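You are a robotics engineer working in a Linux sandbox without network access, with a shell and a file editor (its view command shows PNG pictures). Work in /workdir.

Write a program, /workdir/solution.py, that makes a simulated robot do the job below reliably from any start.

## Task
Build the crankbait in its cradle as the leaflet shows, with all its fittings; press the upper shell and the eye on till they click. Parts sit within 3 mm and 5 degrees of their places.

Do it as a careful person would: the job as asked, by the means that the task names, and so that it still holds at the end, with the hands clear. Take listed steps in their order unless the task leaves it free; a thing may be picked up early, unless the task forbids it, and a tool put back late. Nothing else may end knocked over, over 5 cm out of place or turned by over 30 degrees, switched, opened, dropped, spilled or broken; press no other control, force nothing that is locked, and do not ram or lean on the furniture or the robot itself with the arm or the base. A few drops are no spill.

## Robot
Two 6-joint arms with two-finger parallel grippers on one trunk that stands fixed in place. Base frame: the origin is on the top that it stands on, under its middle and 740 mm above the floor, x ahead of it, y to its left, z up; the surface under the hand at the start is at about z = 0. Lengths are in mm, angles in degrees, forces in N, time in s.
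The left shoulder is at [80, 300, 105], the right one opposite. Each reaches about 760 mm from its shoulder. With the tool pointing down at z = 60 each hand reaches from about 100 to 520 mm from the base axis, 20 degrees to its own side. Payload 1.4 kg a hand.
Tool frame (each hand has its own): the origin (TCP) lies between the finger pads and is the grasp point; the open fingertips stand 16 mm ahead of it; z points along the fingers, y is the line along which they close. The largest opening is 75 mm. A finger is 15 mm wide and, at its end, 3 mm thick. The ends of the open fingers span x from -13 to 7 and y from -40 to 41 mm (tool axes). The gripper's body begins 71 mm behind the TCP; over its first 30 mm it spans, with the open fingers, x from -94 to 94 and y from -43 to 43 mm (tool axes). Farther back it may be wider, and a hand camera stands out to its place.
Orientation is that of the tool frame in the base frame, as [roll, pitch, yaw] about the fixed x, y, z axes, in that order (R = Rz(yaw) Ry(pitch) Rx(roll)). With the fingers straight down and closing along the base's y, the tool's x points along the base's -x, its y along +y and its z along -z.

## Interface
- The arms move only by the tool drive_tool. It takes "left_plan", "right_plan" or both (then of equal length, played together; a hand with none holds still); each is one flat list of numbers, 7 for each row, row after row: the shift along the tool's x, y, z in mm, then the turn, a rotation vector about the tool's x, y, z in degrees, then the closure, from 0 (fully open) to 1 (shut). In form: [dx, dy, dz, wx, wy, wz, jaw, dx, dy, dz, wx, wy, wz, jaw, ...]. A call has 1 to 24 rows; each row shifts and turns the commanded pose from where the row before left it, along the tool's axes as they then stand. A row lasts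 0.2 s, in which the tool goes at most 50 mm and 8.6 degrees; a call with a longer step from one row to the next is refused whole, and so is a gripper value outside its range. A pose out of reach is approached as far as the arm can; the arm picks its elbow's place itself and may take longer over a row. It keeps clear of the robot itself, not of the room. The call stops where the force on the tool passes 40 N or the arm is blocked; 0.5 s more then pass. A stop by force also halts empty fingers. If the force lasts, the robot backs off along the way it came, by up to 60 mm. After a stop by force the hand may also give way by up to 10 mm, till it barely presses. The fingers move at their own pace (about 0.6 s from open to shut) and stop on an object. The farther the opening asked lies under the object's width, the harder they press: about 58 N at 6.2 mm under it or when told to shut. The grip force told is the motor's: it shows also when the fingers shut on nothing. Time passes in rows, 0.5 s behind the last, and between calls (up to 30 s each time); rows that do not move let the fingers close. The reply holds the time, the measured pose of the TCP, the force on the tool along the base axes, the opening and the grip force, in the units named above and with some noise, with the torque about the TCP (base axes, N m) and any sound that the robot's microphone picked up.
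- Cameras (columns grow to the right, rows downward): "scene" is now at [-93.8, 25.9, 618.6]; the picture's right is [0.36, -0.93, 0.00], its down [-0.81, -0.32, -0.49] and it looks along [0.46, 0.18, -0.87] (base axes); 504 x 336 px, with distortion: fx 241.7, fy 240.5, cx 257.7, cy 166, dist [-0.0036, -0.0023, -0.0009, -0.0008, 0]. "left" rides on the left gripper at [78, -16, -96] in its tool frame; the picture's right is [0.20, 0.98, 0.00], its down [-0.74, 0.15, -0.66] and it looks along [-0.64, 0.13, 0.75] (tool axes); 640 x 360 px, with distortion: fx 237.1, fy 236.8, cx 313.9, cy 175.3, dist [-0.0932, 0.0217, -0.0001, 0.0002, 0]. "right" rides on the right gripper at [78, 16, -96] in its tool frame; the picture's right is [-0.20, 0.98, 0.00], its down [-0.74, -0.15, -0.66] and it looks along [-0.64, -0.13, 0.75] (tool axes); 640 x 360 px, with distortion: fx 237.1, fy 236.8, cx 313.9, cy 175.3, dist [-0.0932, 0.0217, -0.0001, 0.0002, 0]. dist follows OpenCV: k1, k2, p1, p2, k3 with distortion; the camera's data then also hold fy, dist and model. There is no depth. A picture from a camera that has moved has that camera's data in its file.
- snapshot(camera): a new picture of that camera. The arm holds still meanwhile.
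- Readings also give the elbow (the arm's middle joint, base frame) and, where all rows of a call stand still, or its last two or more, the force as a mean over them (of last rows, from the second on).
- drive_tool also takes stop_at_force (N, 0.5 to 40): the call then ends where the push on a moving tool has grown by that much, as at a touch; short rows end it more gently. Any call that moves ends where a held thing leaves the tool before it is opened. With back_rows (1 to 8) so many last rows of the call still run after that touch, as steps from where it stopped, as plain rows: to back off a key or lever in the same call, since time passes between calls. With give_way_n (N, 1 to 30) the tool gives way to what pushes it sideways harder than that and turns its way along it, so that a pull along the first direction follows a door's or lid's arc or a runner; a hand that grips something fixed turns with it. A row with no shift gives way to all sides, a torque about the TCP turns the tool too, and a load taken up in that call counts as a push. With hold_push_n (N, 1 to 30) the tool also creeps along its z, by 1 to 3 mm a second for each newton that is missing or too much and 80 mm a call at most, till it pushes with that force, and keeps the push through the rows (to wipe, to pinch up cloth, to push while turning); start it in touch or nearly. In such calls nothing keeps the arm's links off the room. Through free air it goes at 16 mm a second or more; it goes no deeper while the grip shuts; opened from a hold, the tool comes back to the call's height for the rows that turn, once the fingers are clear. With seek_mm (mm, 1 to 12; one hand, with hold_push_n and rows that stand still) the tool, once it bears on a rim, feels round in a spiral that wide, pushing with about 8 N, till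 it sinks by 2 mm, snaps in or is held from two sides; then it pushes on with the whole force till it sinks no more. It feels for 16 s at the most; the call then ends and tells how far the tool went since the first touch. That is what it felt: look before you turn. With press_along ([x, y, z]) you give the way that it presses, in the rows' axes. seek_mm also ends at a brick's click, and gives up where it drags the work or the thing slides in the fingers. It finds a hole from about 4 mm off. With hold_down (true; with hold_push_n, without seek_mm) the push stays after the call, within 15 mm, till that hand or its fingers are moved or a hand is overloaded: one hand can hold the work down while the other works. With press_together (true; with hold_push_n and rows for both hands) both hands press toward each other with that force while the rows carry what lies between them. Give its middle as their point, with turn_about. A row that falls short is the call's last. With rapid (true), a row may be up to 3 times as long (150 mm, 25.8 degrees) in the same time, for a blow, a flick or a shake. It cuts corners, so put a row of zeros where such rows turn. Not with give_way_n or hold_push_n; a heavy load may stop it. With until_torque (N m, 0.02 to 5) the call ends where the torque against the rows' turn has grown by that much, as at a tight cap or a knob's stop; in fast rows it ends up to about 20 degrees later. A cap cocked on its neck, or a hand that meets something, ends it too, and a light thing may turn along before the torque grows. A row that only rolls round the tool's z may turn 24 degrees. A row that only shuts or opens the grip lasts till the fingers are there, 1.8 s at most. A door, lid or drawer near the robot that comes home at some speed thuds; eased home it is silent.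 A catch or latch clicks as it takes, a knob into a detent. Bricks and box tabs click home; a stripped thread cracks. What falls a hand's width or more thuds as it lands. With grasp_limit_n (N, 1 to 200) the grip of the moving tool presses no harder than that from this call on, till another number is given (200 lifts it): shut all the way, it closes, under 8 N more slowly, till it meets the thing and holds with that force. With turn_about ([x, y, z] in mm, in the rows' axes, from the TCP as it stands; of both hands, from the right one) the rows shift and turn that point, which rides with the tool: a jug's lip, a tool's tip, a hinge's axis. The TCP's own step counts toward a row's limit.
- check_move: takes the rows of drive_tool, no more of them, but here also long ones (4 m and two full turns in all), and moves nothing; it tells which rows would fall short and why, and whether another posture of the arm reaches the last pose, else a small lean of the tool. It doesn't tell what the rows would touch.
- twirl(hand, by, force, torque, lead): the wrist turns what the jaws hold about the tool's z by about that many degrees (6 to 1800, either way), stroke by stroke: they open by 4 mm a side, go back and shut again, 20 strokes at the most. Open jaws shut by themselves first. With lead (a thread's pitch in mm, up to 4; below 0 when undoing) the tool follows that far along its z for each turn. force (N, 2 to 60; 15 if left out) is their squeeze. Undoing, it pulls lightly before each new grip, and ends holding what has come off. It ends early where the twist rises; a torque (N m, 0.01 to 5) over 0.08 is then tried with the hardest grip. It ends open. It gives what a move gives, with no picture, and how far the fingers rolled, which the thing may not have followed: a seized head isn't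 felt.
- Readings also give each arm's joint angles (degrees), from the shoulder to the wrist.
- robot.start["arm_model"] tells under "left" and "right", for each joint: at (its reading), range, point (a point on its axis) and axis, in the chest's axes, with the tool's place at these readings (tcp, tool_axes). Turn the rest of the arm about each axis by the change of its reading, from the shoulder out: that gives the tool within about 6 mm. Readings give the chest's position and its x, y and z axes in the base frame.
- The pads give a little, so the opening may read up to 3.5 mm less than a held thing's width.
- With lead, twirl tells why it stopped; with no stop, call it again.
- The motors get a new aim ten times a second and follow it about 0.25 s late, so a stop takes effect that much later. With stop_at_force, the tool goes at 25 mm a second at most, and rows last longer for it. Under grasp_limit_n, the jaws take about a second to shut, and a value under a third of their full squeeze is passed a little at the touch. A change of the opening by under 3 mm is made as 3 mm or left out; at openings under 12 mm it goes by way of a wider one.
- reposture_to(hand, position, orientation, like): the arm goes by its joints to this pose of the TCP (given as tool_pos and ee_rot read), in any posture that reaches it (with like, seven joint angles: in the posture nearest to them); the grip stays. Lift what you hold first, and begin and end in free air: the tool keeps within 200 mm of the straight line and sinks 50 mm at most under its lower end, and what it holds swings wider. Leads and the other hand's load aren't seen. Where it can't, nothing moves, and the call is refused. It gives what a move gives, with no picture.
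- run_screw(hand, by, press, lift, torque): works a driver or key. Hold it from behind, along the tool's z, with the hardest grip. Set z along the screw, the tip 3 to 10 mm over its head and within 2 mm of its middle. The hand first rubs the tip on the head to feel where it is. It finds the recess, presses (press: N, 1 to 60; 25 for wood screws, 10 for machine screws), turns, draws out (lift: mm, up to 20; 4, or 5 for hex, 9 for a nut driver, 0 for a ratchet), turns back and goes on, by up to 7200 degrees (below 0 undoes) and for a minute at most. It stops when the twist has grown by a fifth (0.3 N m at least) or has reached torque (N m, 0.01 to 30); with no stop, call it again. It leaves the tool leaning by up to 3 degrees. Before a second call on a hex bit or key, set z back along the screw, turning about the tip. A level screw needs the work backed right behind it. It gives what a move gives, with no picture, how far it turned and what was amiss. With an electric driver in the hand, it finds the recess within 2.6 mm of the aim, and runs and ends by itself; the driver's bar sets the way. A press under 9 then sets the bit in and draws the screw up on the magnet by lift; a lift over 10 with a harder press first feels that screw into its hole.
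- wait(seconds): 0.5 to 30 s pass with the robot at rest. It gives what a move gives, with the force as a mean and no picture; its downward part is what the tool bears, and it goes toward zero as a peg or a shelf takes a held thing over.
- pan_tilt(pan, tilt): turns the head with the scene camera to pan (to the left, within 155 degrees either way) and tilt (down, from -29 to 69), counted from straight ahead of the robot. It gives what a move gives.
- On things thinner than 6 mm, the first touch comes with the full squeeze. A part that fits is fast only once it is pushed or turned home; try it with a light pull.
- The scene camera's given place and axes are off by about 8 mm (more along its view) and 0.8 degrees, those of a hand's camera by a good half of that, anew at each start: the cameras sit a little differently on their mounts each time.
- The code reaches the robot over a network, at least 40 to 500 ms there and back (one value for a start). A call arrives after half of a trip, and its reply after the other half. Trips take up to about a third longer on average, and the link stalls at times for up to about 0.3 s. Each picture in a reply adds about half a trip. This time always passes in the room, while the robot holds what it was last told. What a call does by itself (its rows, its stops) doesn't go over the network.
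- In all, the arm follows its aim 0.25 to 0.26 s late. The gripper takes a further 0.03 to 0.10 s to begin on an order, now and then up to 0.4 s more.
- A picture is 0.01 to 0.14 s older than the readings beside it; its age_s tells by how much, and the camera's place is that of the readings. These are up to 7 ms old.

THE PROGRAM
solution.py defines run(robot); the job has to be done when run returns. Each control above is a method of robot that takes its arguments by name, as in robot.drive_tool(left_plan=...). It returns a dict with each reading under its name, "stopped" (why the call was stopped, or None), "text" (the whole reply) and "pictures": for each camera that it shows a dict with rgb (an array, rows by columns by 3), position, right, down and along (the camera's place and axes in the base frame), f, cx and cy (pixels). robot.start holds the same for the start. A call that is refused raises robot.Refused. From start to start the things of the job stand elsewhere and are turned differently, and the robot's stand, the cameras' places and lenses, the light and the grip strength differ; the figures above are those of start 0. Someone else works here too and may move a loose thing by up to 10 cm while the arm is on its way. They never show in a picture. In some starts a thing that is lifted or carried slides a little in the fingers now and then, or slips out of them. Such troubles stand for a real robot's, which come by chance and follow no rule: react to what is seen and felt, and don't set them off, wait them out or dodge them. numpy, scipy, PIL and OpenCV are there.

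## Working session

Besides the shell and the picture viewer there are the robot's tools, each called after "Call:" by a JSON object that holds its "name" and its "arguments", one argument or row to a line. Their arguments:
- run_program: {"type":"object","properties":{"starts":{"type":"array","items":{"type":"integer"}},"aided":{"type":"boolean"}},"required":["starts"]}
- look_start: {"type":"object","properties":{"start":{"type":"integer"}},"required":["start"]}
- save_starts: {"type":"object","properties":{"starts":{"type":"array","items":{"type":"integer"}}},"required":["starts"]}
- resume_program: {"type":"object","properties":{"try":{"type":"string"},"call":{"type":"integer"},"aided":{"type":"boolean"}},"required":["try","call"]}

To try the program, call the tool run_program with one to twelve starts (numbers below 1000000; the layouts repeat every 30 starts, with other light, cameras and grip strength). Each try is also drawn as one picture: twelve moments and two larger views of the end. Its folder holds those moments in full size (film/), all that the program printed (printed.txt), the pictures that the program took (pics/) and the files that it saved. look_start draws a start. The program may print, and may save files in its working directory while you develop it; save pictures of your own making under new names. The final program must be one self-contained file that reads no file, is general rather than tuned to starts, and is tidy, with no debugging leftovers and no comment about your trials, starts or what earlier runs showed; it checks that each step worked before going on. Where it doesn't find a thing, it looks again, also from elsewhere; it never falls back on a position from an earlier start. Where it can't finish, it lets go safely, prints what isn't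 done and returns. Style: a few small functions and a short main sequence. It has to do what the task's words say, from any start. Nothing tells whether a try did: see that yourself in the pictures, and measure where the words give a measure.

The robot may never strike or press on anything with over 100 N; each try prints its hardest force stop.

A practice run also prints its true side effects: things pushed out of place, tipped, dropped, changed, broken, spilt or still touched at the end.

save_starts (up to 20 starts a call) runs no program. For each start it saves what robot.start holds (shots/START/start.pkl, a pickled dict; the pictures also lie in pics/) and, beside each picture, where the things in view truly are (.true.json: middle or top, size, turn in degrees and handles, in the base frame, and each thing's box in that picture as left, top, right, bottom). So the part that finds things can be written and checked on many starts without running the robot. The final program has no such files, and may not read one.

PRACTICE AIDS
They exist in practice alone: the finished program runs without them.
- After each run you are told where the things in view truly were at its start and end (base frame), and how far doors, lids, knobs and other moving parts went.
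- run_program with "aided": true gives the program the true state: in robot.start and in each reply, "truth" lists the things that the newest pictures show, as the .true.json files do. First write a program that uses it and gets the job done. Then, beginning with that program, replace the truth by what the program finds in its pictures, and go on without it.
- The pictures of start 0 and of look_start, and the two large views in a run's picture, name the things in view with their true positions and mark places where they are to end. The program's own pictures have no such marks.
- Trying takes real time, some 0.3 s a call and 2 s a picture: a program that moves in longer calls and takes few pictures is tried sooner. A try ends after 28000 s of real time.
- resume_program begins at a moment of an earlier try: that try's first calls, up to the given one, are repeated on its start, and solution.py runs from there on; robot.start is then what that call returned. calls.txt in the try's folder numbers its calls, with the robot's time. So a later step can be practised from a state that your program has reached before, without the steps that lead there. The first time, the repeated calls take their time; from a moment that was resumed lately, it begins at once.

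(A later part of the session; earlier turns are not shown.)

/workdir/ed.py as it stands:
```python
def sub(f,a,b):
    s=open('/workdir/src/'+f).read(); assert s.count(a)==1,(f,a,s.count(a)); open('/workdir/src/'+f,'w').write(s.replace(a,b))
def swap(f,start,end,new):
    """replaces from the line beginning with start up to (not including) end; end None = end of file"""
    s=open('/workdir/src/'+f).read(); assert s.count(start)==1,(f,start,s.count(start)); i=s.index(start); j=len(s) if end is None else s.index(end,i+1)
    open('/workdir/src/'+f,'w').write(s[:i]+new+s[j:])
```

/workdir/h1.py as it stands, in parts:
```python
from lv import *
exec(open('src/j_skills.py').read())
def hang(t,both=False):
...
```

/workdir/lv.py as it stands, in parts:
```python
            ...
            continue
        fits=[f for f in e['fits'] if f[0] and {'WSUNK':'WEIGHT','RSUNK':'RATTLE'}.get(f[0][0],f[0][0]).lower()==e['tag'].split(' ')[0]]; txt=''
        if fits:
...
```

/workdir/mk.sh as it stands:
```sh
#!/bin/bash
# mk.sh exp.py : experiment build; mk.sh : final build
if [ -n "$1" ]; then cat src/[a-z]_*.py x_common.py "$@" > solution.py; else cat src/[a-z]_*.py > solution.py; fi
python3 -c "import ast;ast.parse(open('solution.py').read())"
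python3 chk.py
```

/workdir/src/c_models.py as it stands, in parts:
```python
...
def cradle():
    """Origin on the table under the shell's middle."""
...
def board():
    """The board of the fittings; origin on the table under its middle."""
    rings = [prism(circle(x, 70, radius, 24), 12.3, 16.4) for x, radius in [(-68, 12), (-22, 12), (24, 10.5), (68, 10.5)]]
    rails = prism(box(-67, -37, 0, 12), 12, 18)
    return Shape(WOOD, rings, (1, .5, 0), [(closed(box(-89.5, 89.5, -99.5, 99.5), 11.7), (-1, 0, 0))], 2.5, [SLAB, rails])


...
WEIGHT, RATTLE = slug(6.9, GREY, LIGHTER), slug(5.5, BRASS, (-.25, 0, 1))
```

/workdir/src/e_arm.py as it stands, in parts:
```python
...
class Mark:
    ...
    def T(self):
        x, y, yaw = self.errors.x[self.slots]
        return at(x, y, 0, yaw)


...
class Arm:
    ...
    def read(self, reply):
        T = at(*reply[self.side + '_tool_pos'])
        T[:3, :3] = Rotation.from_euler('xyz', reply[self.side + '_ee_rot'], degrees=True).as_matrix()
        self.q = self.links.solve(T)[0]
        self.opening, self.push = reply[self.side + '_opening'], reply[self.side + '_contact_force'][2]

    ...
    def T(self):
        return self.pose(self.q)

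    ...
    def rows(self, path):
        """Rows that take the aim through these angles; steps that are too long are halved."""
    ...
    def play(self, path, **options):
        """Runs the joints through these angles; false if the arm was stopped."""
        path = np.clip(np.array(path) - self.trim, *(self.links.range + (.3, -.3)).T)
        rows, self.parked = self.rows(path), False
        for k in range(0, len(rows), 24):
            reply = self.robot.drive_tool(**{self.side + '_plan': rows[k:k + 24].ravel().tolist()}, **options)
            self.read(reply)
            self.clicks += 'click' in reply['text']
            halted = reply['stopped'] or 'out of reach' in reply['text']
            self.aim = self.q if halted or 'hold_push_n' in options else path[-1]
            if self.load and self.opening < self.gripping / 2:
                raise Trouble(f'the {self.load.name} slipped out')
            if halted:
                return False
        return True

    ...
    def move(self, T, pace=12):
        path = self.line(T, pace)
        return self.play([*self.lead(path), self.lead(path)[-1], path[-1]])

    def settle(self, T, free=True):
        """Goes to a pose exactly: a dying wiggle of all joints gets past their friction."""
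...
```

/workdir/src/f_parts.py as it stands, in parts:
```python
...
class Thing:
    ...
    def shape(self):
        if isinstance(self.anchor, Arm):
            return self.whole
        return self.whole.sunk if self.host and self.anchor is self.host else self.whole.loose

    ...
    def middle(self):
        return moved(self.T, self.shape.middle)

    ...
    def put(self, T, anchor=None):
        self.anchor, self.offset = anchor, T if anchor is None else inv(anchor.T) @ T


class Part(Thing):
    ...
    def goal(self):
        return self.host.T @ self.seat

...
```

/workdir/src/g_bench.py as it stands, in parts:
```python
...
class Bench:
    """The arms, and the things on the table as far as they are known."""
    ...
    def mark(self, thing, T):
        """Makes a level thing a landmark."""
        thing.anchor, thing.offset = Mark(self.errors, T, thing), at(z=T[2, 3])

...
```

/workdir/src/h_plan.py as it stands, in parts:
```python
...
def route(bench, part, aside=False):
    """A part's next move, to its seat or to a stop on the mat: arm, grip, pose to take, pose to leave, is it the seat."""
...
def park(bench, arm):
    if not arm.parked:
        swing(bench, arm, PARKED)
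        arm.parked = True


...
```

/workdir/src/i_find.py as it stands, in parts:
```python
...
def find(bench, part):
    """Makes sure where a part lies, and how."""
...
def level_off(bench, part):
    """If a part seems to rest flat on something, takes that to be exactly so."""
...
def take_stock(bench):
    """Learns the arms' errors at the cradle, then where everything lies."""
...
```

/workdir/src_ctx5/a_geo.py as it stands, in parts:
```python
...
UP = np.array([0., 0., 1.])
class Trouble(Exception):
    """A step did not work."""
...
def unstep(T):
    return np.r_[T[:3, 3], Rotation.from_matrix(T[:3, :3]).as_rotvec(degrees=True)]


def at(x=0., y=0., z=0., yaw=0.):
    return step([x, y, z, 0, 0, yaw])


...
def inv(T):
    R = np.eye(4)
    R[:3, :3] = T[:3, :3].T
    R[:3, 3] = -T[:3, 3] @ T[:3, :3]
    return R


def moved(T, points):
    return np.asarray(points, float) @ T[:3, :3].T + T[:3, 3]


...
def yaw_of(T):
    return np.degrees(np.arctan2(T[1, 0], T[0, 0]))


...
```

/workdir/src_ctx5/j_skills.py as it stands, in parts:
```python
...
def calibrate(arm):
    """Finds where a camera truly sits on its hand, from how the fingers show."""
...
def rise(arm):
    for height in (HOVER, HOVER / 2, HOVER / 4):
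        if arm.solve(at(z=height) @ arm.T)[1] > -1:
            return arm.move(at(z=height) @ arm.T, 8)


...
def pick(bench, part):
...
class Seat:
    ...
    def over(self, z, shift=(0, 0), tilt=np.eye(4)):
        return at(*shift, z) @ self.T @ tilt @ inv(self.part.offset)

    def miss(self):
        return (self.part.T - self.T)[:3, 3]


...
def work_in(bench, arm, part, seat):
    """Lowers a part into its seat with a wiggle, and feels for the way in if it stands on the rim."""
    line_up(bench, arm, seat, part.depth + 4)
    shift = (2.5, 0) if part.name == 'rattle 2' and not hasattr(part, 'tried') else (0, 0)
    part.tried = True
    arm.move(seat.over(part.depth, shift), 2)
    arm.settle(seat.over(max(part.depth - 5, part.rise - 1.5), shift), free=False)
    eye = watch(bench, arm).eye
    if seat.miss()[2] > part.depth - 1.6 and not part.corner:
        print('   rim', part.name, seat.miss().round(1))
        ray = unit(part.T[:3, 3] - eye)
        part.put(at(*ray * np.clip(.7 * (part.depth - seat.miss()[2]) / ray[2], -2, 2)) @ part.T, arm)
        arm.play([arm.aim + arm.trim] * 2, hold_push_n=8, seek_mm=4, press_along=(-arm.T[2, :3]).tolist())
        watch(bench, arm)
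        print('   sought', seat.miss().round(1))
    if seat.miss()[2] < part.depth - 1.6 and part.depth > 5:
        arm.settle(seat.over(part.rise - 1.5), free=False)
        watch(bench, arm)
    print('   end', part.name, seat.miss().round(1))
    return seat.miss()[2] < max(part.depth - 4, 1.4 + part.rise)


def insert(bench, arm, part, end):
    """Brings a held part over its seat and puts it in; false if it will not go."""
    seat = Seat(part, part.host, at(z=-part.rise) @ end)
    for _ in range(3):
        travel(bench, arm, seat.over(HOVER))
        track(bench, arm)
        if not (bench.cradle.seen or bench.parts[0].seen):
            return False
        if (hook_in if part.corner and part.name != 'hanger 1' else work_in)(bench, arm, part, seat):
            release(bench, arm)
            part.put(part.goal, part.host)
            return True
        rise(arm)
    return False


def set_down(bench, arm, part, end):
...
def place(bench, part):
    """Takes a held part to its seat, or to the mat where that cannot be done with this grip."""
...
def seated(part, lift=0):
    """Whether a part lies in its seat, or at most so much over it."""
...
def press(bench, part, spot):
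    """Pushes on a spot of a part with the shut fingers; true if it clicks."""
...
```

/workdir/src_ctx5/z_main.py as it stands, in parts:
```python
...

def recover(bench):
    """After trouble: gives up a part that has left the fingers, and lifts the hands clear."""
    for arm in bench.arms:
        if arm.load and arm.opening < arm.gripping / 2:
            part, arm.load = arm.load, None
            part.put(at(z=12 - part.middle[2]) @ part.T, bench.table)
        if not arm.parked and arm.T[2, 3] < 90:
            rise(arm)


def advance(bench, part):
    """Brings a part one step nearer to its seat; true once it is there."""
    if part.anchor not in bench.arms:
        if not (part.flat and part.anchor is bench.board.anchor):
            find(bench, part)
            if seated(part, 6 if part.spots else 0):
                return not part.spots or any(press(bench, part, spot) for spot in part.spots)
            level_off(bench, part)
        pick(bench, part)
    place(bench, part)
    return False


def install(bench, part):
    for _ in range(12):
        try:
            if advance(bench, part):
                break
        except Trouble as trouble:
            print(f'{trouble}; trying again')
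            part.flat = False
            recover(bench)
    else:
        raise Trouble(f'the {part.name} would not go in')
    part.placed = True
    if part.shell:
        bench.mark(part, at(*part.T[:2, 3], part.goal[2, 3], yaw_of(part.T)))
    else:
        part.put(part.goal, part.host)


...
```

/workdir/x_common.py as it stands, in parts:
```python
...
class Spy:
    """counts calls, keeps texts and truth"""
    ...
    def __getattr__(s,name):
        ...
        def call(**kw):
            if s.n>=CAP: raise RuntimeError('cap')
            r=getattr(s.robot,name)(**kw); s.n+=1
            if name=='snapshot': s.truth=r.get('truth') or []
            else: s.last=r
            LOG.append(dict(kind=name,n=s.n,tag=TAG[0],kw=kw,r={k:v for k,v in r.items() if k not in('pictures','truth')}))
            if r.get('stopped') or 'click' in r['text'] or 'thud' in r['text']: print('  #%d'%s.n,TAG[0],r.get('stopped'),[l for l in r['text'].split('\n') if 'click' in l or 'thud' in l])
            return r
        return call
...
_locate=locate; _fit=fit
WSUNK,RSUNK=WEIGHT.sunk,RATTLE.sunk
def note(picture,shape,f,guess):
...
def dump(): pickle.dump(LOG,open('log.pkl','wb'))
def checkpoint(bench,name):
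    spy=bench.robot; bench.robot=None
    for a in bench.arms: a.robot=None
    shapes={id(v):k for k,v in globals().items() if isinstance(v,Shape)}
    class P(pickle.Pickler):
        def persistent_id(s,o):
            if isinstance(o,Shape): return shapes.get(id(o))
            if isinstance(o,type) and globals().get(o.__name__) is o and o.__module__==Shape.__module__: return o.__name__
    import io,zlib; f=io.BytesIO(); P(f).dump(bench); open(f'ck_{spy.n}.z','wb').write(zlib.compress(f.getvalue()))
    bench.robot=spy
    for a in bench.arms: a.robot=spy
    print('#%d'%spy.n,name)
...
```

```bash
cd /workdir; cat > /tmp/e1.py <<'EOF'
import sys; sys.path.insert(0,'/workdir')
from ed import *
sub('j_skills.py',"""    shift = (2.5, 0) if part.name == 'rattle 2' and not hasattr(part, 'tried') else (0, 0)
    part.tried = True
    arm.move(seat.over(part.depth, shift), 2)
    arm.settle(seat.over(max(part.depth - 5, part.rise - 1.5), shift), free=False)
""","""    arm.move(seat.over(part.depth), 2)
    arm.settle(seat.over(max(part.depth - 5, part.rise - 1.5)), free=False)
""")
sub('j_skills.py',"        print('   rim', part.name, seat.miss().round(1))\n","")
sub('j_skills.py',"        print('   sought', seat.miss().round(1))\n","")
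sub('j_skills.py',"    print('   end', part.name, seat.miss().round(1))\n","")
sub('j_skills.py',"part.corner and part.name != 'hanger 1' else","part.corner else")
sub('e_arm.py',"""            reply = self.robot.drive_tool(**{self.side + '_plan': rows[k:k + 24].ravel().tolist()}, **options)
""","""            try:
                reply = self.robot.drive_tool(**{self.side + '_plan': rows[k:k + 24].ravel().tolist()}, **options)
            except self.robot.Refused as refusal:
                self.aim = self.q
                raise Trouble(f'a move was refused ({refusal})') from refusal
""")
swap('z_main.py',"def recover(bench):",None,'''def recover(bench):
    """After trouble: gives up a part that has left the fingers, and lifts the hands clear."""
    for arm in bench.arms:
        if arm.load and arm.opening < arm.gripping / 2:
            part, arm.load = arm.load, None
            part.put(at(z=12 - part.middle[2]) @ part.T, bench.table)
        if not arm.parked and arm.T[2, 3] < 90:
            arm.snags.append(arm.q)
            with contextlib.suppress(Trouble):
                rise(arm)


def advance(bench, part):
    """Brings a part one step nearer to its seat; true once it is there."""
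    if part.anchor not in bench.arms:
        if not (part.flat and part.anchor is bench.board.anchor):
            find(bench, part)
            if seated(part, 6 if part.spots else 0):
                return not part.spots or any(press(bench, part, spot) for spot in part.spots)
            level_off(bench, part)
        pick(bench, part)
    place(bench, part)
    return False


def install(bench, part):
    for _ in range(12):
        try:
            if advance(bench, part):
                break
        except Trouble as trouble:
            print(f'{trouble}; trying again')
            part.flat = False
            recover(bench)
    else:
        raise Trouble(f'the {part.name} would not go in')
    part.placed = True
    if part.shell:
        bench.mark(part, at(*part.T[:2, 3], part.goal[2, 3], yaw_of(part.T)))
    else:
        part.put(part.goal, part.host)
    for arm in bench.arms:
        arm.snags.clear()


def withdraw(bench):
    """Sets down what a hand still holds, and takes both hands away."""
    for arm in bench.arms:
        with contextlib.suppress(Trouble):
            if arm.load:
                set_down(bench, arm, arm.load, route(bench, arm.load, aside=True)[3])
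        with contextlib.suppress(Trouble):
            park(bench, arm)


def run(robot):
    bench = Bench(robot)
    try:
        for arm in bench.arms:
            calibrate(arm)
        take_stock(bench)
        for part in bench.parts:
            install(bench, part)
    except Trouble as trouble:
        print(f'Stopped: {trouble}. Not done:', ', '.join(part.name for part in bench.parts if not part.placed))
    withdraw(bench)
''')
EOF
python3 /tmp/e1.py; cat p2.py; cat chk.py; cat x_truth.py; cat f3.py; nproc; free -g; df -h /workdir | tail -1
```

```text
from dev import *
import time
class FakeRobot:
    def __init__(s,st): s.start=pickle.load(open(f'shots/{st}/start.pkl','rb'))
exec(open('x_truth.py').read())
def bench_of(st):
    b=Bench(FakeRobot(st)); set_truth(b,[t for v in layout(st).values() for t in v]); return b
def lean_of(T): return np.degrees(np.arcsin(T[2,0]*-1))
if __name__=='__main__':
  for st in [int(a) for a in sys.argv[1:]] or STARTS:
    b=bench_of(st); line='%2d'%st; t=time.time()
    for p in b.parts:
        if p.offset is None: line+=' %s:?'%p.name[:1]
        else:
          txt=''
          for k in range(3):
            try: arm,g,s,e,seat=route(b,p)
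            except Trouble: txt+='XXX'; break
            txt+='%s%d/%d'%(arm.side[0].upper(),lean_of(s@g.T),lean_of(e@g.T))
            if seat: break
            txt+='>(%d,%d)'%tuple(e[:2,3]); p.put(at(*e[:2,3],-p.foot,yaw_of(e)))
          line+=' %s:%s'%(p.name[:2],txt)
        p.put(p.goal,p.host)
    print(line,'%.0fs'%(time.time()-t),flush=True)
"""undefined global names in solution.py"""
import builtins,dis,types
src=open('/workdir/solution.py').read(); code=compile(src,'s','exec'); g={'__name__':'s'}; exec(code,g)
def walk(c):
    for i in dis.get_instructions(c):
        if i.opname=='LOAD_GLOBAL' and i.argval not in g and not hasattr(builtins,i.argval): print('undefined',i.argval,c.co_name)
    for k in c.co_consts:
        if isinstance(k,types.CodeType): walk(k)
walk(code)
NAMES={'lower shell':'lower lure shell','upper shell':'upper lure shell','weight':'ballast weight','rattle':'rattle capsule','hanger':'hook hanger','lip':'diving lip','fin':'tail fin','eye':'lure eye'}
def set_truth(b,things):
    by={}; b.clutter=np.zeros(CELLS,np.float32); b.boards=np.zeros(CELLS//2,bool)
    for t in things:
        if not any(norm(np.subtract(t['centre'],u['centre']))<3 for u in by.get(t['name'],[])): by.setdefault(t['name'],[]).append(t)
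    c=by['lure cradle'][0]; b.mark(b.cradle,at(*c['centre'][:2],0,c['yaw'])@at(-12))
    b.table=b.cradle.anchor
    c=by['lure fittings board'][0]; b.mark(b.board,at(*c['centre'][:2],0,c['yaw']))
    for p in b.parts:
        if p.on_board is not None: p.put(b.board.T@p.on_board,b.board); continue
        L=by.get(NAMES.get(p.name) or NAMES[p.name[:-2]],[])
        if not L: continue
        t=L.pop(0); c=t['centre']
        if p.slug: p.put(at(*c,t['yaw']+90)@turn(y=90 if t['tilt']>45 else 0)@at(z=-10))
        else: p.put(at(*c,t['yaw'])@at(z=4.5 if p.shape is LOWER else -7))
    g=np.stack(np.mgrid[:CELLS[0],:CELLS[1]],-1)+CORNER
    for t in by.get('leaflet',[]):
        l=moved(inv(at(*t['centre'][:2],0,t['yaw'])),np.dstack([g,0*g[...,0]]))
        b.clutter=np.maximum(b.clutter,np.clip(3*np.minimum(210-abs(l[...,0]),l[...,1]+96),0,300)).astype(np.float32)
    for t in by.get('lure shell board',[]):
        l=moved(inv(at(*t['centre'][:2],0,t['yaw'])),np.dstack([g,0*g[...,0]]))
        b.clutter=np.maximum(b.clutter,18*((abs(l[...,0])<93)&(abs(l[...,1])<103))).astype(np.float32)
    for t in by.get('blue t-shirt',[]):
        b.clutter=np.maximum(b.clutter,np.clip(3*(115-norm(g-t['centre'][:2],axis=-1)),0,110)).astype(np.float32)
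    for y in(300,-300): b.clutter=np.maximum(b.clutter,np.clip(3*(85-norm(g-(40,y),axis=-1)),0,150)).astype(np.float32)
    b.clutter=np.float32([.75*b.clutter-22,b.clutter])
from f1 import *
from p2 import FakeRobot
ims=[]
for run in RUNS:
    st=int(run.split('start')[1]); E,P,T=survey_of(run); b=Bench(FakeRobot(st))
    for p in P: p.screens=p.screens[:2]
    b.pictures=P; c=T['lure cradle'][0]; b.cradle.put(at(*c['centre'][:2],0,c['yaw'])@at(-12)); chart(b); t=[t for t in T['leaflet'] if t['centre'][1]<700][0]
    g=np.mgrid[-210:211:10,0:135:6].reshape(2,-1).T; pts=moved(at(*t['centre'][:2],0,t['yaw']),np.c_[g[:,0],g[:,1]-96,g[:,1]*2.])
    pts=pts[pts[:,0]<620]; d=pts[:,2]-b.clutter[:,cells(pts)[0],cells(pts)[1]]
    hues=np.array([from_above(p) for p in P]); mat=within(hues,MAT).any(0)
    print(st,'leaflet over hard %d soft %d'%tuple(d.max(1)),'median',np.median(d,axis=1).round(),'end',GRID[0,mat.sum(0)>60,1].min(),'min y',min(t['centre'][1] for k,v in T.items() for t in v if k.startswith(('ballast','rattle','tail'))))
    im=np.dstack([np.clip(x,0,255) for x in(b.clutter[1]*6,b.clutter[1],b.clutter[0])]).astype(np.uint8); im[cells(pts)]=0; im=cv2.erode(im,np.ones((3,3)))
    ims.append(im[::-4,::-4].copy())
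mont(ims,'v/a.png',3)
2
               total        used        free      shared  buff/cache   available
Mem:               3           0           3           0           0           3
Swap:              0           0           0
/dev/vda        252G  3.5G   78G   5% /
```

```bash
cd /workdir; python3 - <<'EOF'
s=open('x_common.py').read()
i=s.index('def checkpoint'); 
s=s[:i]+'''_install=install; _advance=advance; _run=run; _find=find
class Cap(Exception): pass
def install(bench,part):
    TAG[0]=part.name; print('#%d'%bench.robot.n,part.name); _install(bench,part); dump()
def find(bench,part):
    _find(bench,part)
    if part.anchor is part.host and (part.spots or not seated(part)): print('   in seat?',part.name,(moved(inv(part.goal),part.middle)-part.shape.middle).round(1),unstep(inv(part.goal)@part.T)[3:].round(1))
def run(robot):
    try: _run(Spy(robot))
    except Cap: print('cap')
    except Exception: print(traceback.format_exc()[-700:])
    finally: dump(); print('cpu %.0f'%time.process_time())
'''
s=s.replace("raise RuntimeError('cap')","raise Cap()").replace("CAP=470","CAP=800").replace("WSUNK,RSUNK=WEIGHT.sunk,RATTLE.sunk","WSUNK,RSUNK,WLOOSE=WEIGHT.sunk,RATTLE.sunk,WEIGHT.loose")
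s=s.replace("if r.get('stopped') or 'click' in r['text'] or 'thud' in r['text']:","if (r.get('stopped') and 'seek_mm' not in kw) or 'click' in r['text'] or 'thud' in r['text']:").replace("r.get('stopped'),[l for l in r['text'].split('\\n') if 'click' in l or 'thud' in l])","str(r.get('stopped') or '')[:50],[l[:60] for l in r['text'].split('\\n') if 'click' in l or 'thud' in l])")
open('x_common.py','w').write(s)
s=open('lv.py').read()
s=s.replace("WSUNK,RSUNK=WEIGHT.sunk,RATTLE.sunk","WSUNK,RSUNK,WLOOSE=WEIGHT.sunk,RATTLE.sunk,WEIGHT.loose").replace("{'WSUNK':'WEIGHT',","{'WLOOSE':'WEIGHT','WSUNK':'WEIGHT',")
open('lv.py','w').write(s)
EOF
cat > x6.py <<'EOF'
CAP=520
_leaflet=leaflet; _hook=hook_in; _work=work_in; _press=press
def install(bench,part):
    if part.slug: return
    TAG[0]=part.name; print('#%d'%bench.robot.n,part.name)
    try: _install(bench,part)
    except Trouble as t:
        print('GIVEN UP',t)
        if part.shell: raise
        withdraw(bench)
    dump()
def hook_in(bench,arm,part,seat):
    plain=part.name=='hanger 1' or (part.name=='fin' and bench.cradle.T[1,3]*100%2<1)
    ok=(_work if plain else _hook)(bench,arm,part,seat); print('   plain' if plain else '   hook',bool(ok),seat.miss().round(1)); return ok
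def work_in(bench,arm,part,seat):
    ok=_work(bench,arm,part,seat); print('   work',bool(ok),seat.miss().round(1)); return ok
EOF
./mk.sh x6.py; sed -i 's/b=Bench(FakeRobot(st)); set_truth/b=Bench(FakeRobot(st)); set_truth/' p2.py; (time timeout 500 python3 p2.py 0 1 3 6 17 28) 2>&1 | head -20
```

```text
 0 lo:L-9/-9 we:R-19/-19 we:R40/-41>(190,0)L-14/-14 ra:R-24/-24 ra:R-24/-24 ha:L0/0 ha:L10/10 li:R-29/-29 fi:R-19/-19 up:L0/0 ey:R-29/-29 9s
 1 lo:L10/10 we:R45/-44 we:R-14/-14 ra:R-14/-14 ra:R-14/-14 ha:R0/0 ha:R10/10 li:R-9/-9 fi:R10/10 up:L-9/-9>(190,0)R-9/-9 ey:R-9/-9 22s
 3 lo:L0/0 we:R-14/-14 we:R-14/-14 ra:R-4/-4 ra:R-4/-4 ha:R0/0 ha:R10/10 li:R0/0 fi:R10/10 up:L-9/-9>(160,0)R0/0 ey:R-9/-9 15s
 6 lo:R0/0 we:R-14/-14 we:R-4/-4 ra:R-9/-9 r:? ha:R0/0 ha:R10/10 li:R-9/-9 fi:R0/0 up:L-9/-9>(190,0)R-9/-9 ey:R-9/-9 10s
17 lo:L-19/-19 we:R-14/-14 we:R-14/-14 ra:R-4/-4 r:? ha:R0/0 ha:R10/10 li:R-9/-9 fi:R10/10 up:L-9/-9 ey:R-9/-9 2s
28 lo:L-9/-9 we:R0/0>(190,0)R-14/-14 we:R-14/-14 ra:R-14/-14 ra:R-14/-14 ha:L-19/-19 ha:L10/10 li:L10/10 fi:R-19/-19 up:L10/10 ey:R-19/-19 8s

real	1m10.485s
user	1m14.441s
sys	0m1.583s
```

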